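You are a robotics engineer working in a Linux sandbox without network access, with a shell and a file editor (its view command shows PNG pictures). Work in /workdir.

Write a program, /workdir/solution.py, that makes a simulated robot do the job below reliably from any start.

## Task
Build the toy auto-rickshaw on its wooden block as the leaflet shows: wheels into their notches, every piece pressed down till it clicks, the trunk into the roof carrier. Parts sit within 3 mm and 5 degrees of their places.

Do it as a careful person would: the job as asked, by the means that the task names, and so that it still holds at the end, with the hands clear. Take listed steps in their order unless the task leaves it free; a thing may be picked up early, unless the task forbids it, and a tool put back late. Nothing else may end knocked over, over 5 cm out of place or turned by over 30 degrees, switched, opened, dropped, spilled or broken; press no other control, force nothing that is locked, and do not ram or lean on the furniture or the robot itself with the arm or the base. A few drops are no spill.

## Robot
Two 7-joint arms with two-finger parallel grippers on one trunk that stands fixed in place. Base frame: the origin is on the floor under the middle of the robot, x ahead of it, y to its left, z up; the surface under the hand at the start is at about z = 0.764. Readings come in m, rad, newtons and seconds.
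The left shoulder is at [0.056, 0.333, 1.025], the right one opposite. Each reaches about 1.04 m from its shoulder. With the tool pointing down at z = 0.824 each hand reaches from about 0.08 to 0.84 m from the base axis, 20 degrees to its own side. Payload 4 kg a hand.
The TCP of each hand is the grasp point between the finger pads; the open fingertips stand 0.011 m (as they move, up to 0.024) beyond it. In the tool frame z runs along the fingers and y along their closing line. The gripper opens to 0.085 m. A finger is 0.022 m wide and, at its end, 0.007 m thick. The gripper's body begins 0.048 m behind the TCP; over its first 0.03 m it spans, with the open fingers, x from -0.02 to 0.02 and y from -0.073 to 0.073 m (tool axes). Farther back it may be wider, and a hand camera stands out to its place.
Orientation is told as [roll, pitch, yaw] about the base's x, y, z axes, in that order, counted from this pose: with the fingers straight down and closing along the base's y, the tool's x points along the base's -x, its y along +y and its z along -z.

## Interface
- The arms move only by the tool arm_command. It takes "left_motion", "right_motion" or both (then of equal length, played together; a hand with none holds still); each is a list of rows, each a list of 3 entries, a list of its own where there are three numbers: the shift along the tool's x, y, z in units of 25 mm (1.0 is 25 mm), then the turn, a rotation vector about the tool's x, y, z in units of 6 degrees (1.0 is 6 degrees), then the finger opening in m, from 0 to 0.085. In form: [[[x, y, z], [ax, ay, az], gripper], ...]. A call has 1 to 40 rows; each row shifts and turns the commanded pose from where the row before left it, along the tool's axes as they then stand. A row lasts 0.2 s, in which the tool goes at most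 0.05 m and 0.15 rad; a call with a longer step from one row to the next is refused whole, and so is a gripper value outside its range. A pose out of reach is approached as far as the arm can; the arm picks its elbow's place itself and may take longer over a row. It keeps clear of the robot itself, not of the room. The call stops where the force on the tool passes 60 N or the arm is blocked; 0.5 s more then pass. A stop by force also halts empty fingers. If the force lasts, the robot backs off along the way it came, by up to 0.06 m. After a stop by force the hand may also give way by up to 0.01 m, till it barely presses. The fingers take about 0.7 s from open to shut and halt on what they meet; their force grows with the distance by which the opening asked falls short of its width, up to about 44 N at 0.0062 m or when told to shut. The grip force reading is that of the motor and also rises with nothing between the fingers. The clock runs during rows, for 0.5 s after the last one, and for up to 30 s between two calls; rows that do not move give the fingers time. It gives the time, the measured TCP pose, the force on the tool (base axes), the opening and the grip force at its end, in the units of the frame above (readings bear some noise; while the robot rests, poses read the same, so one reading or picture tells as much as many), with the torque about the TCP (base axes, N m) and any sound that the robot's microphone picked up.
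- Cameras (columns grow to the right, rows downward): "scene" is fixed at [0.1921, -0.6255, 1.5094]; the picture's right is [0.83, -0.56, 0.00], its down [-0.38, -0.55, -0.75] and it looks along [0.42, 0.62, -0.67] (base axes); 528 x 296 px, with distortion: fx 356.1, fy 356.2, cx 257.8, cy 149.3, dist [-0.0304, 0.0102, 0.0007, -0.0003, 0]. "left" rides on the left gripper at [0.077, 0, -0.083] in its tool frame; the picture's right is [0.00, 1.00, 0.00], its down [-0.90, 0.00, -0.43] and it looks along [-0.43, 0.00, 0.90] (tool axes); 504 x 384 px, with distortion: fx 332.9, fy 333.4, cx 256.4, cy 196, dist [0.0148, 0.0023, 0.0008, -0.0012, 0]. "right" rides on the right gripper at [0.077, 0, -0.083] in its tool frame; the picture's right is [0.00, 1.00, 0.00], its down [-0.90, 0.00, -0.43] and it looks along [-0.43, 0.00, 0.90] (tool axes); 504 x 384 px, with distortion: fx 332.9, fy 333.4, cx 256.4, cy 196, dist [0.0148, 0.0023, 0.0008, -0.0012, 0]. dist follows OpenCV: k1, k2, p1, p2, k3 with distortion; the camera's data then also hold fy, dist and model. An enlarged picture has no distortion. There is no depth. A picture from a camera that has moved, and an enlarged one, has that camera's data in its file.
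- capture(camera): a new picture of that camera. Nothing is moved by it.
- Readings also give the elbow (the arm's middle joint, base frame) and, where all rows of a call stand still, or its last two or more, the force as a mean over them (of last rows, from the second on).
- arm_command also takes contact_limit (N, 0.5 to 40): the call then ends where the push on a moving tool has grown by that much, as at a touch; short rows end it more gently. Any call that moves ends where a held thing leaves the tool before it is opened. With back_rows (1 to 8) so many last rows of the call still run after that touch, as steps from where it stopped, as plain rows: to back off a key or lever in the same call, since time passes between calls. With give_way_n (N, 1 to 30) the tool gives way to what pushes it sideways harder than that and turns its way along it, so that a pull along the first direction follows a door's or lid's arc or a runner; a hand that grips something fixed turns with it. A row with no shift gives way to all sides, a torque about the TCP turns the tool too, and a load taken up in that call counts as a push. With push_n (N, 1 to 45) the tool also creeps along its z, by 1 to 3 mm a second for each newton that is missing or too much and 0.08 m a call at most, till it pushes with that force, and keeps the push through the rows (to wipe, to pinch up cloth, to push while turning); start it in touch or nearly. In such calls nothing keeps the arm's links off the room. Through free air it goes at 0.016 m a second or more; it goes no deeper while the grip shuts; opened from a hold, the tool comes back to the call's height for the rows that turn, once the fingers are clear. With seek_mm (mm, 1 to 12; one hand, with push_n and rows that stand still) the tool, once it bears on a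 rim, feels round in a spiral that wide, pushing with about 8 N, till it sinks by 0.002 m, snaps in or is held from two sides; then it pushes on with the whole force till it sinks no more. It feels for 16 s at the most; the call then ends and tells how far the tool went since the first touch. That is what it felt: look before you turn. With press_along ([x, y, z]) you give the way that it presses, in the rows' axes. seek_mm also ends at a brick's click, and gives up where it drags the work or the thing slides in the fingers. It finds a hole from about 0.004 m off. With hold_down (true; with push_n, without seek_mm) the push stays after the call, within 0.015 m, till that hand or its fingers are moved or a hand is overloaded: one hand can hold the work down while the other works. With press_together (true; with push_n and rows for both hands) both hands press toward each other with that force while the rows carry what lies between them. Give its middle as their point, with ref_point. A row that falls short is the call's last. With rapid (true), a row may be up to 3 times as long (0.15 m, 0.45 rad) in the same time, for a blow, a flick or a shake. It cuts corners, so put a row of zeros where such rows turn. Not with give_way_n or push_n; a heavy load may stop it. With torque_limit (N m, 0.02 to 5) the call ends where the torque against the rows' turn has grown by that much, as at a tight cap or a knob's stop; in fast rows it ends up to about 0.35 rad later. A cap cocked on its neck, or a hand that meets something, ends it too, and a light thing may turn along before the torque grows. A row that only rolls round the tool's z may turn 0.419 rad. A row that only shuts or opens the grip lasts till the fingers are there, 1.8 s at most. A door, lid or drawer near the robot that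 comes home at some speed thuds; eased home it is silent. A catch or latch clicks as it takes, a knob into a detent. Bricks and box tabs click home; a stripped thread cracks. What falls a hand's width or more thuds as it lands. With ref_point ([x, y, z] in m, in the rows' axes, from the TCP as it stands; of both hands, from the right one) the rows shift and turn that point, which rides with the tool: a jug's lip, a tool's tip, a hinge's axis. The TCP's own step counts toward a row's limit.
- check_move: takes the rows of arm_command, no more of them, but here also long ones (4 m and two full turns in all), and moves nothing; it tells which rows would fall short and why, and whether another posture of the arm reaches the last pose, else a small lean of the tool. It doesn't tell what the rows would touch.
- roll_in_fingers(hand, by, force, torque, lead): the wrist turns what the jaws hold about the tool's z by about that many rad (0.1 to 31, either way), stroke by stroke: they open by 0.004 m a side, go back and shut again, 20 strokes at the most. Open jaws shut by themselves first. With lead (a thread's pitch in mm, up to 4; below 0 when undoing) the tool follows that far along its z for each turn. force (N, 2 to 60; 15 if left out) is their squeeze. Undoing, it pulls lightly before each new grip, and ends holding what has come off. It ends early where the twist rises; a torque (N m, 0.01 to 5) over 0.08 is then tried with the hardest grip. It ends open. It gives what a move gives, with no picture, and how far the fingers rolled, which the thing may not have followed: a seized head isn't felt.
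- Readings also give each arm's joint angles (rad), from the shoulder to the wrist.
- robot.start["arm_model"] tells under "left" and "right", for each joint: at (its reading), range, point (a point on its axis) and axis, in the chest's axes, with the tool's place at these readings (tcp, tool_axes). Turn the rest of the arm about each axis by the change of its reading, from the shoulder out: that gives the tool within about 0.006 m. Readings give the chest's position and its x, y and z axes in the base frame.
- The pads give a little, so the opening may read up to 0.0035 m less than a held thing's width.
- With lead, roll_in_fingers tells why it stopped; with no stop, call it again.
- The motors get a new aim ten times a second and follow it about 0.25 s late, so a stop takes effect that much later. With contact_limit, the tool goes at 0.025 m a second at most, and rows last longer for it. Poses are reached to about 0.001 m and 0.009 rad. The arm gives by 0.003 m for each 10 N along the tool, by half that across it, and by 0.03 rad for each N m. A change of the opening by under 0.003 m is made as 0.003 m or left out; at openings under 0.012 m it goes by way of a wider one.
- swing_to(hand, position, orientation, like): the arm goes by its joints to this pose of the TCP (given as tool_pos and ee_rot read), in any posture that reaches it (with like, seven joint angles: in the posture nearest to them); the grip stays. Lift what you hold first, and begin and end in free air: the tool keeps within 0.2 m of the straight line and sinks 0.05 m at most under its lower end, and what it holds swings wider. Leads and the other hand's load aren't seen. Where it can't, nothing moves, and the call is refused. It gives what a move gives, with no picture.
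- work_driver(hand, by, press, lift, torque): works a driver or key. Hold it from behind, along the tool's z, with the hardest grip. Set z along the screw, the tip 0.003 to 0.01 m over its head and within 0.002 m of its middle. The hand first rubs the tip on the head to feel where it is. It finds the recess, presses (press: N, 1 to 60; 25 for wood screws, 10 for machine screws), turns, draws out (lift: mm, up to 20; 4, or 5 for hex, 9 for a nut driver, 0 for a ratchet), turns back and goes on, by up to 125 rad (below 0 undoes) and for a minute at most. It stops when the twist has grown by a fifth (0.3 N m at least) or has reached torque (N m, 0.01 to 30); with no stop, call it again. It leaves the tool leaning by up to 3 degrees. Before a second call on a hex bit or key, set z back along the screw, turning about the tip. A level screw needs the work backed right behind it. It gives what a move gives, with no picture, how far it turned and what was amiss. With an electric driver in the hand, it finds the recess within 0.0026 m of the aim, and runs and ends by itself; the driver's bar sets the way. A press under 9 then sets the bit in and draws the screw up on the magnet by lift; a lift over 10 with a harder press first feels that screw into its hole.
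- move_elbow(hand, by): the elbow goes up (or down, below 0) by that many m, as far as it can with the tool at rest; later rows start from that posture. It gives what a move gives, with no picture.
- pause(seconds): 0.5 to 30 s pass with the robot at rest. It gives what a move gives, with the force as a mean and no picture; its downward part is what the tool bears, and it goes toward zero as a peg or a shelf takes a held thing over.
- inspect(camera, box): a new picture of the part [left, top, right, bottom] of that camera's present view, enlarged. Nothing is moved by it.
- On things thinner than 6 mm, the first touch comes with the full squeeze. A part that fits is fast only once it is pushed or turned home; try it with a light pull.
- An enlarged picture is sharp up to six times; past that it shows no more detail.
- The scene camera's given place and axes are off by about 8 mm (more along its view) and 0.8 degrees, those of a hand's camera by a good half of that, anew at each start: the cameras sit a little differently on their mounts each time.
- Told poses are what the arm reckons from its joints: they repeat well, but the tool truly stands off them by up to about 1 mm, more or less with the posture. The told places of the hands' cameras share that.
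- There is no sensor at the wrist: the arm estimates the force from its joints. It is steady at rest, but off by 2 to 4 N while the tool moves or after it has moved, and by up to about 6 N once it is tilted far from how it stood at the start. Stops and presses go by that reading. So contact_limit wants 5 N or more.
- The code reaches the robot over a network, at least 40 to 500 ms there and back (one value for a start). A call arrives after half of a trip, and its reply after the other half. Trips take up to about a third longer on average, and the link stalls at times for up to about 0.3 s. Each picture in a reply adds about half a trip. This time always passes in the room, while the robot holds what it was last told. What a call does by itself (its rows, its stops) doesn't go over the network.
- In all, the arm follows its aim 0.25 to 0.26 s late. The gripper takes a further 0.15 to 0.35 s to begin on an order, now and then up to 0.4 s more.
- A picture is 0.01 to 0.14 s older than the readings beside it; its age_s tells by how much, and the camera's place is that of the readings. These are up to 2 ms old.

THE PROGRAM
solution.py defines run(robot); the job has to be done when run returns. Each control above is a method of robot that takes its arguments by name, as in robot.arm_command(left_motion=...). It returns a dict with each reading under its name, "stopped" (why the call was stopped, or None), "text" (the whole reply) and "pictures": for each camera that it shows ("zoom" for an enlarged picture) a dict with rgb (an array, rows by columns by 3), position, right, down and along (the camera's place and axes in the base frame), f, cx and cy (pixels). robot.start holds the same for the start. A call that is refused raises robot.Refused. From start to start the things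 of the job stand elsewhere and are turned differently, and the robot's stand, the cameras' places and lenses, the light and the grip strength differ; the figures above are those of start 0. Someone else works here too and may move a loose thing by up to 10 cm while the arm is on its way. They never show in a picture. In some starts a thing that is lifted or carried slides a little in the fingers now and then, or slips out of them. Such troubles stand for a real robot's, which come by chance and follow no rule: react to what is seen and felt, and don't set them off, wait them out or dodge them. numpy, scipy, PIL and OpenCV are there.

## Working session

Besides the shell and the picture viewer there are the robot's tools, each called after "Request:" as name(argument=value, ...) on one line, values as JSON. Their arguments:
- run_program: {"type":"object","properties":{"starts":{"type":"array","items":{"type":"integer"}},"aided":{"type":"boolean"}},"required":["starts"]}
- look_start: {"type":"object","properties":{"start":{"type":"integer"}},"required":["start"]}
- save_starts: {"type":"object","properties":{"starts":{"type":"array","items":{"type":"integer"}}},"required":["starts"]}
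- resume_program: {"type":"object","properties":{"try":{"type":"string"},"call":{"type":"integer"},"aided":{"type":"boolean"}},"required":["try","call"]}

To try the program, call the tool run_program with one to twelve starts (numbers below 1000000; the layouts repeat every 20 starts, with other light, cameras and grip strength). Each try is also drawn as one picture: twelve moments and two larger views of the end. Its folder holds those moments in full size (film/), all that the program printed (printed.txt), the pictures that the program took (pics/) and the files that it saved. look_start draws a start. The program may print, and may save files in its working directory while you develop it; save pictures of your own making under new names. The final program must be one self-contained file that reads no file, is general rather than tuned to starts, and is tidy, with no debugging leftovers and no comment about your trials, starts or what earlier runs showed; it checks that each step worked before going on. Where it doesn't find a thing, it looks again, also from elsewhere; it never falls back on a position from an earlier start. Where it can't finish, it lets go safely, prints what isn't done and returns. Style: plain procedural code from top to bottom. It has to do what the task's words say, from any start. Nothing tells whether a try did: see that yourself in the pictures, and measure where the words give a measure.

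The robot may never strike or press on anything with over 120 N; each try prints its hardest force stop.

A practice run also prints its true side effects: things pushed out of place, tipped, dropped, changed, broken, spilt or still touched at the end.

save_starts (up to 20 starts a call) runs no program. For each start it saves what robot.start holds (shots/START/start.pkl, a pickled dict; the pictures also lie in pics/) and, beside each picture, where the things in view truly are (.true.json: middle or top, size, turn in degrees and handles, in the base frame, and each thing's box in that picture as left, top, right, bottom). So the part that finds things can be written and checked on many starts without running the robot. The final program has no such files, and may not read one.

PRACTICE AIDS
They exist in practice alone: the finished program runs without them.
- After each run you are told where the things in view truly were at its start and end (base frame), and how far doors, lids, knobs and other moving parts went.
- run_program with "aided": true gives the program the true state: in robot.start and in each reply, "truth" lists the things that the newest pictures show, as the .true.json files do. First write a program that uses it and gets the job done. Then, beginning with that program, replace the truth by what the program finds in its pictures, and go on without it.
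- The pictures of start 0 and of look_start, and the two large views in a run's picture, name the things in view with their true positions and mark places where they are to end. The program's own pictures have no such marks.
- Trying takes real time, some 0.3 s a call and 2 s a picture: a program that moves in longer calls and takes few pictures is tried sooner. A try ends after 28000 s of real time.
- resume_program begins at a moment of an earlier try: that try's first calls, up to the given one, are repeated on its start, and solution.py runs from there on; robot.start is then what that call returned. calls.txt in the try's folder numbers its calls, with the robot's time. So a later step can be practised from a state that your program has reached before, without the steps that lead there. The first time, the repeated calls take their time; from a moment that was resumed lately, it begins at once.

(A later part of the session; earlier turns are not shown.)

```bash
cd /workdir && cat src/c_edge.py src/d_arm.py src/e_cam.py src/f_world.py x_collect.py build.sh
```

```text
# ---------------------------------------------------------------- fitting a shape's edges to pictures

def make_view(picture, camera=None):
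    """A picture with its camera's pose, as brightness and two colour differences on a log scale."""
    r, g, b = cv2.split(np.log(cv2.GaussianBlur(picture["rgb"].astype(np.float32), (0, 0), 0.7) + 14))
    return dict(T=camera, f=picture["f"], c=np.array([picture["cx"], picture["cy"]]), rgb=picture["rgb"],
                size=np.array(r.shape[::-1]), image=cv2.merge([(r + g + b) / 3, 1.5 * (r - g), 1.2 * ((r + g) / 2 - b)]))


def project(view, points):
    q = (points - view["T"][:3, 3]) @ view["T"][:3, :3]
    depth = np.maximum(q[..., 2], 0.01)
    return view["c"] + view["f"] * q[..., :2] / depth[..., None], depth


def sample(image, pixels):
    flat = pixels.reshape(len(pixels), -1, 2).astype(np.float32)
    return cv2.remap(image, flat, None, cv2.INTER_LINEAR, borderMode=cv2.BORDER_REPLICATE).reshape(
        pixels.shape[:-1] + image.shape[2:])


def in_sight(view, points, blockers):
    """Which points lie in the picture and behind none of the (shape, pose) blockers."""
    pixels, depth = project(view, points)
    seen = ((pixels > 3) & (pixels < view["size"] - 4)).all(1) & (depth > 0.03)
    eye = view["T"][:3, 3]
    for shape, T in [*blockers, *view.get("blockers", ())]:
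        if not seen.any():
            break
        middle, sight = carry(T, shape["middle"]) - eye, points - eye
        reach = np.clip(sight @ middle / (sight * sight).sum(1), 0, 1)
        near = np.flatnonzero(seen & (np.linalg.norm(sight * reach[:, None] - middle, axis=1) < shape["reach"]))
        if len(near):
            back = inverse(T)
            seen[near] = ~hidden(shape, carry(back, eye), carry(back, points[near]), shape.get("shrink", 0.4 * MM))
    return seen


def edges_in_view(shape, T, view, blockers, most=500):
    edges = visible_edges(shape, carry(inverse(T), view["T"][:3, 3]))
    use = np.flatnonzero(in_sight(view, carry(T, edges["p"]), blockers)) if len(edges["p"]) else np.zeros(0, int)
    use = use[np.linspace(0, len(use) - 1, min(most, len(use))).astype(int)]
    return {key: value[use] for key, value in edges.items()}


def measure_edges(edges, T, view, window):
    """Looks across each edge sample for the picture's edge, up to window metres off.

    Gives the samples in the world, the directions across them, the distances found and their strengths."""
    points = carry(T, edges["p"])
    pixels, depth = project(view, points)
    scale = view["f"] / depth
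    along = project(view, points + edges["along"] @ T[:3, :3].T * MM)[0] - pixels
    length = np.linalg.norm(along, axis=1) / (scale * MM)
    along = unit(along)
    across = along[:, ::-1] * [1, -1]
    outward = project(view, points + edges["out"] @ T[:3, :3].T * MM)[0] - pixels
    across *= np.where((across * outward).sum(1, keepdims=True) < 0, -1, 1)

    reach = max(3.0, window * np.median(scale))
    stride = max(1.0, reach / 14)
    half = int(np.ceil(reach / stride)) + 1
    steps = np.arange(-half - 1, half + 2) * stride
    spread = np.array([-1, -0.5, 0, 0.5, 1]) * max(1.2, 0.7 * MM * np.median(scale))
    grid = pixels[:, None, None] + steps[:, None, None] * across[:, None, None] + spread[:, None] * along[:, None, None]
    profile = sample(view["image"], grid).mean(2)
    slope = np.linalg.norm(profile[:, 2:] - profile[:, :-2], axis=2)
    middle, before, after = slope[:, 1:-1], slope[:, :-2], slope[:, 2:]
    merit = middle / (middle + 0.12) * ((middle >= before) & (middle >= after))
    best = (merit * np.exp(-0.5 * (steps[2:-2] / (0.6 * reach)) ** 2)).argmax(1)
    rows = np.arange(len(points))
    m, b, a = middle[rows, best], before[rows, best], after[rows, best]
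    found = steps[2:-2][best] + stride * np.clip((a - b) / np.maximum(2 * (2 * m - a - b), 1e-6), -0.5, 0.5)
    strength = np.clip(m / 0.10 - 0.25, 0, 1) * (merit[rows, best] > 0) * np.clip(length * 2 - 0.3, 0, 1)

    ray = (pixels - view["c"]) / view["f"]
    normal = np.c_[across, -(across * ray).sum(1)] @ view["T"][:3, :3].T
    return points, normal, found / scale, strength * np.where(edges["soft"], 0.15, 1.0), scale


def refine_pose(shape, T, views, blockers=(), windows=(4, 4, 3, 2, 1.5, 1, 1), stiffness=None):
    """Moves the shape till its edges lie on the pictures' edges. A stiffness matrix ties it to where it began."""
    start = T
    for k, window in enumerate(windows):
        if k % 2 == 0:
            seen = [(view, edges_in_view(shape, T, view, blockers)) for view in views]
            seen = [(view, edges) for view, edges in seen if len(edges["p"]) > 5]
        if not seen:
            break
        found = [measure_edges(edges, T, view, window * MM) for view, edges in seen]
        points, normal, gap, strength, scale = map(np.concatenate, zip(*found))
        pivot = carry(T, shape["middle"])
        J = np.c_[normal, np.cross(points - pivot, normal)]
        tolerance = np.maximum(0.25 * window * MM, 0.5 / scale)
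        damping = np.diag([1.0] * 3 + [shape["reach"] ** 2] * 3) * 0.3 / np.median(tolerance) ** 2
        drift = np.r_[pivot - carry(start, shape["middle"]), rotation_vector(T[:3, :3] @ start[:3, :3].T)]
        tie = np.zeros((6, 6)) if stiffness is None else stiffness
        step = np.zeros(6)
        for softness in (2.0, 1.4, 1.0):
            weight = strength / ((softness * tolerance) ** 2 + (gap - J @ step) ** 2) ** 2 * (softness * tolerance) ** 2
            step = np.linalg.solve(J.T @ (J * weight[:, None]) + damping + tie, J.T @ (gap * weight) - tie @ drift)
        T = nudged(T, step, pivot)
    return T
# ---------------------------------------------------------------- the arms

HANDS = ("left", "right")
SIDE = {"left": 1, "right": -1}
JOINT_SIGNS = {"left": np.array([-1, 1, 1, 1, 1, 1, 1]), "right": np.array([1, 1, -1, 1, -1, 1, -1])}
JOINT_LIMITS = np.array([3.054, 2.199, 3.054, 2.53, 3.054, 2.042, 3.054])
UPPER_ARM, FOREARM, WRIST_TO_TCP = 0.4208, 0.3143, 0.3095
POINTING_DOWN = np.diag([-1.0, 1.0, -1.0])


def shoulder(hand):
    return np.array([0.06, 0.33 * SIDE[hand], 1.025])


def hinge(axis, angle):
    """Rotation matrices about the y (1) or z (2) axis."""
    R = np.zeros(np.shape(angle) + (3, 3))
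    i, j = (axis + 1) % 3, (axis + 2) % 3
    R[..., axis, axis] = 1
    R[..., i, i] = R[..., j, j] = np.cos(angle)
    R[..., j, i] = np.sin(angle)
    R[..., i, j] = -R[..., j, i]
    return R


def tool_at(hand, joints):
    a = joints * JOINT_SIGNS[hand]
    upper = hinge(2, a[0]) @ hinge(1, a[1])
    fore = upper @ hinge(2, a[2]) @ hinge(1, a[3])
    R = fore @ hinge(2, a[4]) @ hinge(1, a[5]) @ hinge(2, a[6] + np.pi)
    return rigid(R, shoulder(hand) + UPPER_ARM * upper[:, 2] + FOREARM * fore[:, 2] + WRIST_TO_TCP * R[:, 2])


def postures(hand, tools):
    """For each tool pose the easiest elbow-up joint angles and their strain, which is infinite out of reach."""
    tools = np.reshape(tools, (-1, 4, 4))
    wrist = tools[:, :3, 3] - WRIST_TO_TCP * tools[:, :3, 2] - shoulder(hand)
    distance = np.linalg.norm(wrist, axis=1)
    slack = UPPER_ARM + FOREARM - distance
    axis = unit(wrist)
    along = np.minimum((UPPER_ARM ** 2 - FOREARM ** 2 + distance ** 2) / (2 * distance), UPPER_ARM - 1e-4)
    up = unit(EZ - axis * axis[:, 2:])
    swivel = np.radians(np.arange(-45, 46, 15))
    out = np.cos(swivel)[:, None] * up[:, None] + np.sin(swivel)[:, None] * np.cross(axis, up)[:, None]
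    elbow = (along[:, None] * axis)[:, None] + np.sqrt(UPPER_ARM ** 2 - along ** 2)[:, None, None] * out

    def angles_of(v):
        return np.arctan2(v[..., 1], v[..., 0]), np.arctan2(np.hypot(v[..., 0], v[..., 1]), v[..., 2])

    a1, a2 = angles_of(elbow)
    R = hinge(2, a1) @ hinge(1, a2)
    a3, a4 = angles_of(np.einsum("nsji,nsj->nsi", R, wrist[:, None] - elbow))
    rest = (R @ hinge(2, a3) @ hinge(1, a4)).swapaxes(2, 3) @ tools[:, None, :3, :3]
    a5, a6 = angles_of(rest[..., 2])
    joints = np.stack([a1, a2, a3, a4, a5, a6, np.arctan2(-rest[..., 2, 1], rest[..., 2, 0])], -1) * JOINT_SIGNS[hand]
    margin = np.minimum((JOINT_LIMITS - np.abs(joints)).min(2), a6)
    strain = np.where(margin > 0.15, 1.5 * swivel ** 2 + 10 * np.maximum(0, 0.5 - margin) ** 2, np.inf)
    strain += np.where(slack > 0.008, (np.maximum(0, 0.04 - slack) / 0.03) ** 2, np.inf)[:, None]
    best = strain.argmin(1)
    return joints[np.arange(len(tools)), best], strain.min(1)


def take_reading(job, reply):
    for hand in HANDS:
        arm = job[hand]
        R = Rotation.from_euler("xyz", reply[hand + "_ee_rot"]).as_matrix() @ POINTING_DOWN
        arm["reading"] = arm["tool"] = rigid(R, reply[hand + "_tool_pos"])
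        arm["joints"] = np.array(reply[hand + "_joint angles"])
        arm["force"] = np.array(reply[hand + "_wrist_force"])
        arm["width"] = reply[hand + "_gripper_width"] / MM
    job["clicks"] += "heard: snap" in reply.get("text", "")
    return reply


def rows_along(poses, opening, stride):
    """arm_command rows from the first pose through the others, in steps no longer than the stride."""
    rows = []
    for A, B in zip(poses, poses[1:]):
        step = inverse(A) @ B
        shift, turn = step[:3, 3], rotation_vector(step[:3, :3])
        count = max(1, int(np.ceil(max(np.linalg.norm(shift) / stride, np.linalg.norm(turn) / 0.145))))
        for k in range(count):
            rows.append([(rotation(turn * k / count).T @ shift / count / 0.025).tolist(),
                         (np.degrees(turn) / count / 6).tolist(), opening * MM])
    return rows


def move(job, hand, poses, stride=0.045, rest=0, **options):
    """Takes the tool from where it is through the poses; gives None or why it stopped."""
    arm = job[hand]
    rows = rows_along([arm["tool"], *poses], arm["opening"], stride)
    rows += [[[0, 0, 0], [0, 0, 0], arm["opening"] * MM]] * rest
    for first in range(0, len(rows), 40):
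        reply = take_reading(job, job["robot"].arm_command(**{hand + "_motion": rows[first:first + 40]}, **options))
        if reply["stopped"]:
            return reply["stopped"]
    return None


def set_opening(job, hand, opening):
    job[hand]["opening"] = opening
    return move(job, hand, [], rest=1)


def hand_clearance(tool, opening, things, limit, load=None):
    """The least gap between the things and a hand, with the (shape, pose in the tool) that it carries."""
    gap = min(clearance(shape, tool, things, limit) for shape in hand_shapes(opening))
    return gap if load is None else min(gap, clearance(load[0], tool @ load[1], things, limit))


def joint_path(hand, start, joints, goal):
    """Tool poses, a row apart, on the way that the joints take from a posture to that of the goal."""
    end = postures(hand, goal)[0][0]
    fine = [tool_at(hand, joints + (end - joints) * s) for s in np.linspace(0, 1, 41)]
    first, last = inverse(fine[0]) @ start, inverse(fine[-1]) @ goal
    steps = [max(np.linalg.norm(B[:3, 3] - A[:3, 3]) / 0.043, np.radians(angle_between(A, B)) / 0.135)
             for A, B in zip(fine, fine[1:])]
    progress = np.r_[0, np.cumsum(steps)]
    path = []
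    for s in np.interp(np.linspace(0, progress[-1], int(progress[-1]) + 2)[1:], progress, np.linspace(0, 1, 41)):
        turn = (1 - s) * rotation_vector(first[:3, :3]) + s * rotation_vector(last[:3, :3])
        blend = rigid(rotation(turn), (1 - s) * first[:3, 3] + s * last[:3, 3])
        path.append(tool_at(hand, joints + (end - joints) * s) @ blend)
    return path[:-1] + [goal]


def raised(hand, tool, height):
    """The tool lifted to the height and drawn in toward the shoulder as far as reach demands."""
    inward = unit((shoulder(hand) - tool[:3, 3]) * [1, 1, 0])
    options = [shifted(tool, EZ * max(0, height - tool[2, 3]) + inward * d) for d in np.arange(0, 0.21, 0.02)]
    usable = np.flatnonzero(postures(hand, options)[1] < np.inf)
    return options[usable[0]] if len(usable) else tool


def between(A, B, stride):
    """Poses from A (left out) to B on a straight line."""
    count = max(1, int(np.ceil(np.linalg.norm(B[:3, 3] - A[:3, 3]) / stride)))
    turn = rotation_vector(B[:3, :3] @ A[:3, :3].T)
    return [rigid(rotation(turn * s) @ A[:3, :3], A[:3, 3] + s * (B[:3, 3] - A[:3, 3]))
            for s in np.arange(1, count + 1) / count]


def find_path(job, hand, goal):
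    """The lowest way to the goal that keeps hand and load well clear of everything, or None."""
    arm, things = job[hand], obstacles(job)
    load = (job["shapes"][arm["holds"]], arm["grip"]) if arm["holds"] else None
    start = arm["tool"]

    def gap_at(tool, limit):
        return hand_clearance(tool, arm["opening"], things, limit, load)

    least = min(gap_at(start, 0.01), gap_at(goal, 0.01)) - MM
    for height in np.r_[0, job["table"] + np.arange(0.12, 0.45, 0.04)]:
        top, over = raised(hand, start, height), raised(hand, goal, height)
        rise = [top] if np.linalg.norm(top - start) > 1e-9 else []
        sink = [goal] if np.linalg.norm(over - goal) > 1e-9 else []
        joints = arm["joints"] + np.subtract(*postures(hand, [top, start])[0])
        sweep = joint_path(hand, top, joints, over)
        away = [min(np.linalg.norm(T[:3, 3] - end[:3, 3]) for end in (start, goal)) for T in sweep]
        if (all(gap_at(T, 0.03) > min(0.025, least + 0.3 * d) for T, d in zip(sweep, away))
                and all(gap_at(T, 0.01) > min(least, 0.006)
                        for T in between(start, top, 0.015) + between(over, goal, 0.015))):
            return rise + sweep + sink
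    return None


def travel(job, hand, goal, rest=1):
    """Takes the hand through free air to the goal; tells whether it got there."""
    other = HANDS[1 - HANDS.index(hand)]
    if not job[other]["parked"]:
        park(job, other)
    job[hand]["parked"] = False
    for _ in range(3):
        path = find_path(job, hand, goal)
        if path is None:
            return False
        stopped = move(job, hand, path, rest=rest)
        tool = job[hand]["tool"]
        if np.linalg.norm(tool[:3, 3] - goal[:3, 3]) < 0.005 and angle_between(tool, goal) < 2:
            return True
        if stopped and job[hand]["holds"] and not still_held(job, hand):
            return False
    return False


def park(job, hand):
    """Puts the hand up at its own side, out of the way of the other."""
    options = [rigid(about(EZ, yaw) @ POINTING_DOWN, (0.36, 0.44 * SIDE[hand], job["table"] + 0.33))
               for yaw in range(0, 360, 30)]
    joints, strain = postures(hand, options)
    path = find_path(job, hand, options[np.argmin(strain + 0.1 * np.abs(joints[:, 6] - 0.6 * job[hand]["joints"][6]))])
    job[hand]["parked"] = path is not None and move(job, hand, path) is None
# ---------------------------------------------------------------- the hand cameras

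CAMERA_PLACE = np.array([0.077, 0, -0.083])


def camera_pose(picture):
    axes = Rotation.from_matrix(np.array([picture["right"], picture["down"], picture["along"]]).T)
    return rigid(axes.as_matrix(), picture["position"])


def steady_tool(arm, told):
    """The tool's pose as the camera's told pose gives it, which is steadier than the reading."""
    return shifted(told, -arm["told_offset"]) @ inverse(arm["told_mount"])


def place_view(arm, view):
    tool = steady_tool(arm, view["told"])
    view["T"] = tool @ arm["mount"]
    view["blockers"] = [(dict(finger_shape(round(view["width"])), shrink=-1.0 * MM), tool)]


def take_picture(job, hand, points=None, margin=0.01):
    """A picture of the camera's whole view, or enlarged to show the points with a margin round them."""
    arm = job[hand]
    lens = arm["lens"]
    corners = np.array([[0, 0], lens["size"]])
    if points is not None:
        pixels, depth = project(dict(lens, T=arm["tool"] @ arm["mount"]), points)
        low, high = np.clip([pixels.min(0), pixels.max(0)], *corners)
        share = ((high - low + 2 * margin * lens["f"] / depth.mean()) / lens["size"]).max()
        half = lens["size"] * np.clip(share, 1 / 6, 1) / 2
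        middle = np.clip((low + high) / 2, half, lens["size"] - half)
        corners = np.array([middle - half, middle + half])
    return enlarge(job, hand, corners)


def enlarge(job, hand, corners):
    arm = job[hand]
    picture = job["robot"].inspect(camera=hand, box=np.round(corners).astype(int).ravel().tolist())["pictures"]["zoom"]
    told = camera_pose(picture)
    arm["pairs"].append((arm["reading"], told))
    view = dict(make_view(picture), hand=hand, told=told, width=np.clip(arm["width"], 0, WIDEST))
    arm["tool"] = steady_tool(arm, told)
    place_view(arm, view)
    return view


def match_told_poses(arm):
    """Finds how the camera's told pose follows from the tool's reading: by its mount and a fixed shift."""
    pairs = arm["pairs"]
    turn = Rotation.from_matrix([(inverse(tool) @ told)[:3, :3] for tool, told in pairs]).mean().as_matrix()
    arm["told_mount"] = rigid(turn, CAMERA_PLACE)
    arm["told_offset"] = np.mean([told[:3, 3] - carry(tool, CAMERA_PLACE) for tool, told in pairs], 0)


def viewpoints(job, hand, target, sight, distance):
    """Reachable tool poses that look at the target along the line of sight, with their postures and strains."""
    mount = job[hand]["mount"]
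    sight = unit(np.array(sight, float))
    aim = rotation(turn_between(mount[:3, :3] @ unit(np.array([0, -0.17, 1])), sight))
    tools = np.array([rigid(R, target - sight * distance - R @ mount[:3, 3])
                      for R in about(sight, np.arange(0, 360, 20)) @ aim])
    joints, strain = postures(hand, tools)
    strain += np.where(tools[:, 2, 2] < -0.55, 1 + tools[:, 2, 2], np.inf)
    return tools[strain < np.inf], joints[strain < np.inf], strain[strain < np.inf]


def go_to_viewpoint(job, hand, target, sight, distance):
    tools, joints, strain = viewpoints(job, hand, target, sight, distance)
    effort = strain + 0.25 * np.abs(joints[:, 6] - job[hand]["joints"][6])
    things = obstacles(job)
    for tool in tools[np.argsort(effort)][:6]:
        if hand_clearance(tool, job[hand]["opening"], things, 0.02) >= 0.02 and travel(job, hand, tool, rest=2):
            return True
    return False
# ---------------------------------------------------------------- what is known about the room

def table_model():
    return [box(4000, 4000, (-100, 0), "wood")], []


def start_job(robot):
    job = dict(robot=robot, table=0.764, poses={}, fitted=[], clicks=0, survey=[], leaflet=[],
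               shapes={name: shape_of(entry["model"]) for name, entry in KIT.items()})
    job["shapes"].update(frame=shape_of(frame_model), board=shape_of(board_model, 4.0))
    job.update({hand: dict(opening=WIDEST, holds=None, parked=True) for hand in HANDS})
    take_reading(job, robot.start)
    for hand in HANDS:
        arm, picture = job[hand], robot.start["pictures"][hand]
        arm["lens"] = dict(f=picture["f"], c=np.array([picture["cx"], picture["cy"]]),
                           size=np.array(picture["rgb"].shape[1::-1]))
        arm["pairs"] = [(arm["reading"], camera_pose(picture))]
        match_told_poses(arm)
        arm["mount"] = arm["told_mount"]
    return job


def known_things(job, without=()):
    return [(job["shapes"][name], T) for name, T in job["poses"].items() if name not in without]


def obstacles(job, without=()):
    return [(shape_of(table_model, 2000.0), rigid(p=EZ * job["table"])), *job["leaflet"], *known_things(job, without)]
import pickle,time
def still_held(job,hand): return True
def run(robot):
    job=start_job(robot); out={}
    def keep(name,v):
        out[name]=dict(jpg=cv2.imencode('.jpg',v['rgb'],[cv2.IMWRITE_JPEG_QUALITY,97,cv2.IMWRITE_JPEG_SAMPLING_FACTOR,cv2.IMWRITE_JPEG_SAMPLING_FACTOR_444])[1],f=v['f'],c=v['c'],told=v['told'],hand=v['hand'],width=v['width'],reading=job[v['hand']]['reading'])
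    def tiles(name,hand):
        keep(name+'/full',take_picture(job,hand))
        for i in (0,1):
            for j in (0,1): keep(name+f'/{i}{j}',enlarge(job,hand,np.array([[i,j],[i+1,j+1]])*job[hand]['lens']['size']/2))
    lf=open('log.txt','w')
    def log(*a): print(*a,'t=%.0f'%(time.time()-t0),[np.round(job[h]['joints'],2).tolist() for h in HANDS if h in a],file=lf,flush=True)
    t0=time.time(); park(job,'left'); log('left','parked')
    ok=go_to_viewpoint(job,'right',np.array([0.55,0,0.78]),-EZ,0.46); log('right','first',ok); tiles('first','right')
    tr=robot.capture(camera='right')['truth']; tr=tr if isinstance(tr,list) else tr['things']
    fr=[t for t in tr if 'floor' in str(t.get('name'))]
    c=np.array(fr[0].get('centre',fr[0].get('middle'))); F=rigid(about(EZ,-90),(c[0]+0.05,c[1]-0.275,0.805)); job['poses'].update(frame=F,board=F)
    for n,e in KIT.items(): job['poses'][n]=F@e['pocket']
    for hand in ('right','left'):
        s=SIDE[hand]; out_=unit((F[:3,3]-shoulder(hand))*[1,1,0])
        for k,(az,tilt) in enumerate(((0,0),(75,35),(0,42),(-75,35),(180,20))):
            d=about(EZ,az)@out_*np.sin(np.radians(tilt))-EZ*np.cos(np.radians(tilt))
            ok=go_to_viewpoint(job,hand,F[:3,3],d,0.27); log(hand,'cal',k,ok)
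            if ok: keep(f'cal{hand}{k}',take_picture(job,hand,carry(F,job['shapes']['frame']['hull']),0.015))
        for k,(x,y) in enumerate(((120,-30),(120,190),(360,190),(360,-30))):
            ok=go_to_viewpoint(job,hand,carry(F,np.array([-s*x,y,-41])*MM),-EZ,0.40); log(hand,'survey',k,ok)
            if ok: tiles(f'survey{hand}{k}',hand)
    pickle.dump(dict(pics=out,F=F,start={h:job[h]['pairs'][0] for h in HANDS},lens={h:job[h]['lens'] for h in HANDS}),open('survey.pkl','wb'))
#!/bin/bash
# usage: build.sh [extra files] -> solution.py
cd /workdir; python - "$@" <<'PY'
import glob,sys
open('solution.py','w').write('\n\n\n'.join(open(f).read().strip('\n') for f in sorted(glob.glob('src/*.py'))+sys.argv[1:])+'\n')
PY
```

```bash
cd /workdir && cat bundle.py sv.py show.py fitm.py; head -60 tab.txt | cut -c1-200; wc tab.txt
```

```text
# joint fit: per-view camera corrections (soft), hand-eye, poses, model parameters
from fitm import *
from scipy.spatial import cKDTree
def joint(views,objs,names,free_params=True,view_sigma=(0.15e-3,np.radians(0.04)),window=1.0,blockers=(),pose_sigma=None,fixed=()):
    """objs: dict key->[model name,T]; views have 'hand','told','mount' keys; 'see' list of keys"""
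    M={n:model(n) for n in set(o[0] for o in objs.values())}
    idx={};N=0
    def add(k,n):
        nonlocal N; idx[k]=slice(N,N+n); N+=n
    for h in('left','right'): add(h,9)
    for k in objs: add(k,6)
    grp=sorted(set(v['group'] for v in views))
    for g in grp: add(('g',g),6)
    pert={}
    if free_params:
        for n in names:
            for q,val in PM[n][1].items():
                if (n,q) in fixed: continue
                add((n,q),1); pert[n,q]=model(n,**{q:val+0.1})
    H=np.zeros((N,N)); b=np.zeros(N); stats={}
    for v in views:
        for k in v['see']:
            n,T=objs[k]; bl=[(M[objs[m][0]],objs[m][1]) for m in v.get('near',()) if m!=k]+list(v.get('bl',{}).get(k,()))
            e=edges_in_view(M[n],T,v,bl,1500)
            if len(e['p'])<8: continue
            pts,nr,gap,st,sc=measure_edges(e,T,v,window*MM)
            tol=np.maximum(0.25*window*MM,0.5/sc); w=st*tol**2/(tol**2+gap**2)**2*0.15
            J=np.zeros((len(pts),N)); C=v['T']
            J[:,idx[k]]=np.c_[nr,np.cross(pts-T[:3,3],nr)]
            Jc=-np.c_[nr@C[:3,:3],np.cross(pts-C[:3,3],nr)@C[:3,:3]]
            J[:,idx[v['hand']]]=np.c_[Jc,0*nr]; J[:,idx['g',v['group']]]=Jc
            if free_params and n in names:
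                eye=carry(inverse(T),C[:3,3])
                for q in PM[n][1]:
                    if (n,q) not in pert: continue
                    e2=visible_edges(pert[n,q],eye); d,i=cKDTree(np.c_[e2['p'],e2['out']*4*MM]).query(np.c_[e['p'],e['out']*4*MM])
                    D=e2['p'][i]-e['p']; D-=e['along']*(D*e['along']).sum(1,keepdims=True); D[np.linalg.norm(D,axis=1)>0.25*MM]=0
                    J[:,idx[n,q]]=((D@T[:3,:3].T*nr).sum(1)/0.1)[:,None]
            u=np.flatnonzero(np.abs(J).sum(0)); Ju=J[:,u]; H[np.ix_(u,u)]+=Ju.T@(Ju*w[:,None]); b[u]+=Ju.T@(w*gap)
            stats.setdefault(k,[]).append(np.c_[gap/MM,st])
    def prior(k,sig,cur=0):
        i=np.arange(N)[idx[k]]; H[i,i]+=1/np.array(sig)**2; b[i]-=cur/np.array(sig)**2
    for h in('left','right'): prior(h,[3e-3]*3+[.01]*3+[1e-3]*3)
    for g in grp: prior(('g',g),[view_sigma[0]]*3+[view_sigma[1]]*3,DV.setdefault(g,np.zeros(6)))
    for k,(n,T) in objs.items():
        if pose_sigma and k in pose_sigma:
            T0,sg=pose_sigma[k]; prior(k,sg,np.r_[T[:3,3]-T0[:3,3],rotation_vector(T[:3,:3]@T0[:3,:3].T)])
        else: prior(k,[2e-3]*3+[.05]*3)
    for k in pert: prior(k,[0.7])
    x=np.linalg.solve(H,b); sd=np.sqrt(np.diag(np.linalg.inv(H)))
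    for h in('left','right'): cal[h][:6]+=x[idx[h]][:6]
    for g in grp: DV[g]+=x[idx['g',g]]
    for k in objs: objs[k][1]=nudged(objs[k][1],x[idx[k]],objs[k][1][:3,3])
    SD={}
    for n,q in pert: PM[n][1][q]=round(float(PM[n][1][q]+np.clip(x[idx[n,q]][0],-1,1)),2); SD[n,q]=sd[idx[n,q]][0]
    for v in views: place(v)
    return {k:np.vstack(s) for k,s in stats.items()},SD
DV={}
def place(v):
    p=v['pic']; x=cal[p['cam']][:6]+DV.get(v['group'],0); v['T']=shifted(orth(camT(p))@rigid(rotation(x[3:6]),x[:3]),-OFF[p['cam']])
def load007():
    P=pickle.load(open('runs/007_start13/pics.pkl','rb')); views=[]
    for k,p in P.items():
        n,g=k.split('_',1); n=n.rstrip('FMR')
        if n in('cap','cradle','wheel'): continue
        v=view13(p); v.update(hand=p['cam'],group=g,see=[n]+(['door2'] if n=='door' else []),name=k)
        v['near']=[m for m in POSE if np.linalg.norm(POSE[m][:3,3]-POSE[n][:3,3])<0.16]
        if n not in('axle','trunk'): v['bl']={m:[(tray,rigid(p=(0,0,0.78)))] for m in v['see']}
        views.append(v)
    return views
POSE['door2']=rigid(V,(0.76,0.41,0.78))
def save(objs): json.dump({n:PM[n][1] for n in PM},open('params.json','w')); pickle.dump((cal,DV,objs),open('bundle.pkl','wb'))
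def report(objs,stats,SD):
    for k,(n,T) in objs.items():
        if k not in stats: continue
        s=stats[k]; D=inverse(POSE[k])@T if k in POSE else T
        print(k,D[:3,3]*1000,np.degrees(rotation_vector(D[:3,:3])),'inl %.2f'%((np.abs(s[:,0])<0.3)*s[:,1]).mean(),'|',' '.join('%s=%.1f%s'%(q,v,'?' if SD[n,q]>0.25 else '') for q,v in PM[n][1].items() if (n,q) in SD))
import pickle,cv2,numpy as np,sys
from show import grid
D=pickle.load(open(sys.argv[1]+'/survey.pkl','rb')); P=D['pics']
ks=[k for k in P if any(a in k for a in sys.argv[2:])]
print([(k,P[k]['f'],P[k]['c']) for k in P if k.startswith('first')])
ims=[]
for k in ks:
    im=cv2.imdecode(P[k]['jpg'],1)[...,::-1].copy(); cv2.putText(im,k,(4,14),0,0.5,(0,255,255),1); ims.append(im)
cv2.imwrite('pics/m.png',grid(ims))
import pickle,cv2,numpy as np,sys
def upright(p):
    im=p['rgb'][::-1,::-1,::-1]; return (255*(im/255.)**0.65).astype('u1')
def grid(ims,n=3):
    ims=[cv2.resize(i,(504,384)) if i.shape[:2]!=(384,504) else i for i in ims]
    while len(ims)%n: ims.append(np.zeros_like(ims[0]))
    return np.vstack([np.hstack(ims[i:i+n]) for i in range(0,len(ims),n)])
if __name__=='__main__':
    P=pickle.load(open(sys.argv[1]+'/pics.pkl','rb')); ims=[]
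    for a in sys.argv[2:]:
        n,_,idx=a.partition(':'); ks=[k for k in P if k.startswith(n+'_')]
        if idx: ks=[ks[int(i)] for i in idx if int(i)<len(ks)]
        for k in ks:
            im=np.ascontiguousarray(upright(P[k])); cv2.putText(im,k,(4,14),0,0.45,(0,255,255),1); ims.append(im)
    cv2.imwrite('pics/m.png',grid(ims))
from pm import *
import sys,time,json,os
exec(open('src/c_edge.py').read())
from show import grid
np.set_printoptions(precision=2,suppress=True,linewidth=170)
V=about(EZ,-90)
def camT(p): return rigid(np.array([p['right'],p['down'],p['along']]).T,p['position'])
def orth(T): u,_,v=np.linalg.svd(T[:3,:3]); return rigid(u@v,T[:3,3])
cal=pickle.load(open('cal13.pkl','rb')); OFF={'left':np.array([-0.8,0,0])*MM,'right':np.array([1.4,0.3,0])*MM}
def view13(p): x=cal[p['cam']]; v=make_view(p,shifted(orth(camT(p))@rigid(rotation(x[3:6]),x[:3]),-OFF[p['cam']])); v['pic']=p; return v
POS=dict(frame=(0.59,0.055,0.805),floor=(0.54,0.295,0.78),mud=(0.735,0.248,0.78),lamp=(0.655,0.24,0.78),bar=(0.655,0.295,0.78),dseat=(0.655,0.35,0.78),pseat=(0.655,0.43,0.78),cowl=(0.715,-0.225,0.78),screen=(0.715,-0.175,0.78),shell=(0.715,-0.286,0.78),door=(0.72,0.41,0.78),canopy=(0.54,-0.1415,0.78),carrier=(0.715,-0.075,0.78),axle=(0.735,0.121,0.797))
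POSE={n:rigid(V,p) for n,p in POS.items()}; POSE['wheel']=rigid(about(EZ,-75),(0.6795,0.031,0.797))
POSE['trunk']=rigid(about(EZ,-173)@about(EX,-14),(0.604,-0.375,0.782))@offset(0,0,-13)
tray=build_shape([box(2000,2000,(-100,0),'wood')],pitch=200); 
if os.path.exists('params.json'):
    for n,d in json.load(open('params.json')).items(): PM[n][1].update({k:v for k,v in d.items() if k in PM[n][1]})
def draw(v,items,blockers=(),flip=True):
    im=(255*(v['rgb'][...,::-1]/255.)**0.6).astype('u1').copy()
    for sh,T in items:
        e=edges_in_view(sh,T,v,blockers,3000)
        if not len(e['p']): continue
        for (x,y),o in zip(project(v,carry(T,e['p']))[0],e['outline']): cv2.circle(im,(int(x*8),int(y*8)),7,(255,0,255) if o else (255,255,0),-1,cv2.LINE_AA,3)
    return np.ascontiguousarray(im[::-1,::-1]) if flip else im
rear axle
   0 [0.685, 0.071, 0.797] [0.05, 0.106, 0.05] -90.0 3 [0.771, 0.823] 
   1 [0.848, -0.079, 0.789] [0.05, 0.106, 0.05] -2.0 124 [0.754, 0.823] 
   2 [0.735, 0.121, 0.797] [0.05, 0.106, 0.05] -90.0 3 [0.771, 0.823] 
   3 [0.635, -0.029, 0.797] [0.05, 0.106, 0.05] -90.0 3 [0.771, 0.823] 
   4 [0.685, -0.079, 0.797] [0.05, 0.106, 0.05] -90.0 3 [0.771, 0.823] 
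   5 [0.635, 0.121, 0.797] [0.05, 0.106, 0.05] -90.0 3 [0.771, 0.823] 
   6 [0.685, -0.029, 0.797] [0.05, 0.106, 0.05] -90.0 3 [0.771, 0.823] 
   7 [0.685, 0.021, 0.797] [0.05, 0.106, 0.05] -90.0 3 [0.771, 0.823] 
   8 [0.749, 0.135, 0.797] [0.05, 0.106, 0.05] 179.0 7 [0.769, 0.825] 
   9 [0.685, -0.029, 0.797] [0.05, 0.106, 0.05] -90.0 3 [0.771, 0.823] 
   10 [0.685, -0.029, 0.797] [0.05, 0.106, 0.05] -90.0 3 [0.771, 0.823] 
   11 [0.716, 0.092, 0.793] [0.05, 0.106, 0.05] -84.0 12 [0.759, 0.827] 
   12 [0.635, 0.071, 0.797] [0.05, 0.106, 0.05] -90.0 3 [0.771, 0.823] 
   13 [0.735, 0.121, 0.797] [0.05, 0.106, 0.05] -90.0 3 [0.771, 0.823] 
   14 [0.735, 0.071, 0.797] [0.05, 0.106, 0.05] -90.0 3 [0.771, 0.823] 
   15 [0.685, -0.029, 0.797] [0.05, 0.106, 0.05] -90.0 3 [0.771, 0.823] 
   16 [0.735, -0.079, 0.797] [0.05, 0.106, 0.05] -90.0 3 [0.771, 0.823] 
   17 [0.735, -0.029, 0.797] [0.05, 0.106, 0.05] -90.0 3 [0.771, 0.823] 
   18 [0.685, 0.121, 0.797] [0.05, 0.106, 0.05] -90.0 3 [0.771, 0.823] 
   19 [0.685, 0.121, 0.797] [0.05, 0.106, 0.05] -90.0 3 [0.771, 0.823] 
front wheel
   0 [0.624, -0.064, 0.797] [0.05, 0.034, 0.05] -4.0 0 [0.772, 0.822] 
   1 [0.49, -0.168, 0.797] [0.05, 0.034, 0.05] 132.0 11 [0.767, 0.826] 
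   2 [0.698, 0.184, 0.797] [0.05, 0.034, 0.05] -22.0 0 [0.772, 0.822] 
   3 [0.399, -0.099, 0.797] [0.05, 0.034, 0.05] 174.0 0 [0.772, 0.822] 
   4 [0.624, -0.164, 0.797] [0.05, 0.034, 0.05] 157.0 0 [0.772, 0.822] 
   5 [0.587, 0.011, 0.797] [0.05, 0.034, 0.05] 44.0 0 [0.772, 0.822] 
   6 [0.63, -0.114, 0.797] [0.05, 0.034, 0.05] 44.0 0 [0.772, 0.822] 
   7 [0.62, -0.049, 0.797] [0.05, 0.034, 0.05] -131.0 0 [0.772, 0.822] 
   8 [0.783, -0.027, 0.781] [0.05, 0.034, 0.05] 44.0 65 [0.751, 0.81] 
   9 [0.638, -0.119, 0.797] [0.05, 0.034, 0.05] -12.0 0 [0.772, 0.822] 
   10 [0.734, -0.132, 0.797] [0.05, 0.034, 0.05] 177.0 0 [0.772, 0.822] 
   11 [0.626, -0.055, 0.797] [0.05, 0.034, 0.05] 134.0 11 [0.767, 0.826] 
   12 [0.691, -0.028, 0.797] [0.05, 0.034, 0.05] 4.0 34 [0.762, 0.831] 
   13 [0.679, 0.034, 0.797] [0.05, 0.034, 0.05] -75.0 0 [0.772, 0.822] 
   14 [0.485, -0.047, 0.797] [0.05, 0.034, 0.05] -176.0 0 [0.772, 0.822] 
   15 [0.637, -0.118, 0.797] [0.05, 0.034, 0.05] 8.0 0 [0.772, 0.822] 
   16 [0.502, -0.203, 0.797] [0.05, 0.034, 0.05] -128.0 0 [0.772, 0.822] 
   17 [0.489, -0.113, 0.797] [0.05, 0.034, 0.05] 20.0 0 [0.772, 0.822] 
   18 [0.463, 0.019, 0.797] [0.05, 0.034, 0.05] 58.0 0 [0.772, 0.822] 
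   19 [0.738, 0.01, 0.797] [0.05, 0.034, 0.05] -38.0 0 [0.772, 0.822] 
toy trunk
   0 [0.585, -0.37, 0.793] [0.054, 0.038, 0.026] -90.0 0 [0.78, 0.806] 
   1 [0.573, -0.517, 0.786] [0.054, 0.038, 0.026] -142.0 19 [0.764, 0.809] 
   2 [0.635, -0.32, 0.793] [0.054, 0.038, 0.026] -90.0 0 [0.78, 0.806] 
   3 [0.496, -0.525, 0.785] [0.054, 0.038, 0.026] 78.0 18 [0.764, 0.806] 
   4 [0.585, -0.52, 0.793] [0.054, 0.038, 0.026] -90.0 0 [0.78, 0.806] 
   5 [0.535, -0.32, 0.793] [0.054, 0.038, 0.026] -90.0 0 [0.78, 0.806] 
   6 [0.568, -0.521, 0.782] [0.054, 0.038, 0.026] -180.0 17 [0.764, 0.8] 
   7 [0.585, -0.42, 0.793] [0.054, 0.038, 0.026] -90.0 0 [0.78, 0.806] 
   8 [0.59, -0.225, 0.793] [0.054, 0.038, 0.026] 93.0 0 [0.78, 0.806] 
   10 [0.585, -0.47, 0.793] [0.054, 0.038, 0.026] -90.0 0 [0.78, 0.806] 
   11 [0.585, -0.328, 0.793] [0.054, 0.038, 0.026] 78.0 0 [0.78, 0.806] 
   12 [0.535, -0.37, 0.793] [0.054, 0.038, 0.026] -90.0 0 [0.78, 0.806] 
   13 [0.604, -0.375, 0.782] [0.054, 0.038, 0.026] -173.0 14 [0.764, 0.8] 
   14 [0.635, -0.37, 0.793] [0.054, 0.038, 0.026] -90.0 0 [0.78, 0.806] 
   15 [0.581, -0.32, 0.793] [0.054, 0.038, 0.026] 89.0 0 [0.78, 0.806] 
   16 [0.635, -0.52, 0.793] [0.054, 0.038, 0.026] -90.0 0 [0.78, 0.806] 
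   17 [0.562, -0.516, 0.784] [0.054, 0.038, 0.026] 2.0 28 [0.764, 0.805] 
  336  3552 23486 tab.txt
```

```bash
cd /workdir && python sv.py runs/012_start0 /full first >/dev/null; ls pics | head -50; cat tab.py; ls runs/012_start0 shots shots/0
```

```text
leaf.png
leaf_a.png
leaf_b.png
leaf_c.png
leaf_d.png
leaf_s.png
m.png
m1.png
m2.png
m3.png
s0_left.png
s0_right.png
s0_scene.png
s1_left.png
s1_right.png
s1_scene.png
import json,collections
T=collections.defaultdict(list)
for s in range(20):
    seen={}
    for c in ['scene','right','left']:
        d=json.load(open(f'shots/{s}/pics/000_{c}.true.json'))
        for i,t in enumerate(d['things']):
            seen[(t['name'],tuple(t['centre']))]=t
    for (n,c),t in seen.items(): T[n].append((s,t))
for n,L in T.items():
    print(n)
    for s,t in L: print('  ',s,t['centre'],t['size'],t['yaw'],t['tilt'],t['foot_top_z'], {k:v for k,v in t.items() if k not in('name','centre','size','yaw','tilt','foot_top_z','box')} or '')
runs/012_start0:
calls.txt
film
film.png
log.txt
pics
printed.txt
solution.py
survey.pkl

shots:
0
1
10
11
12
13
14
15
16
17
18
19
2
3
4
5
6
7
8
9

shots/0:
pics
start.pkl
```

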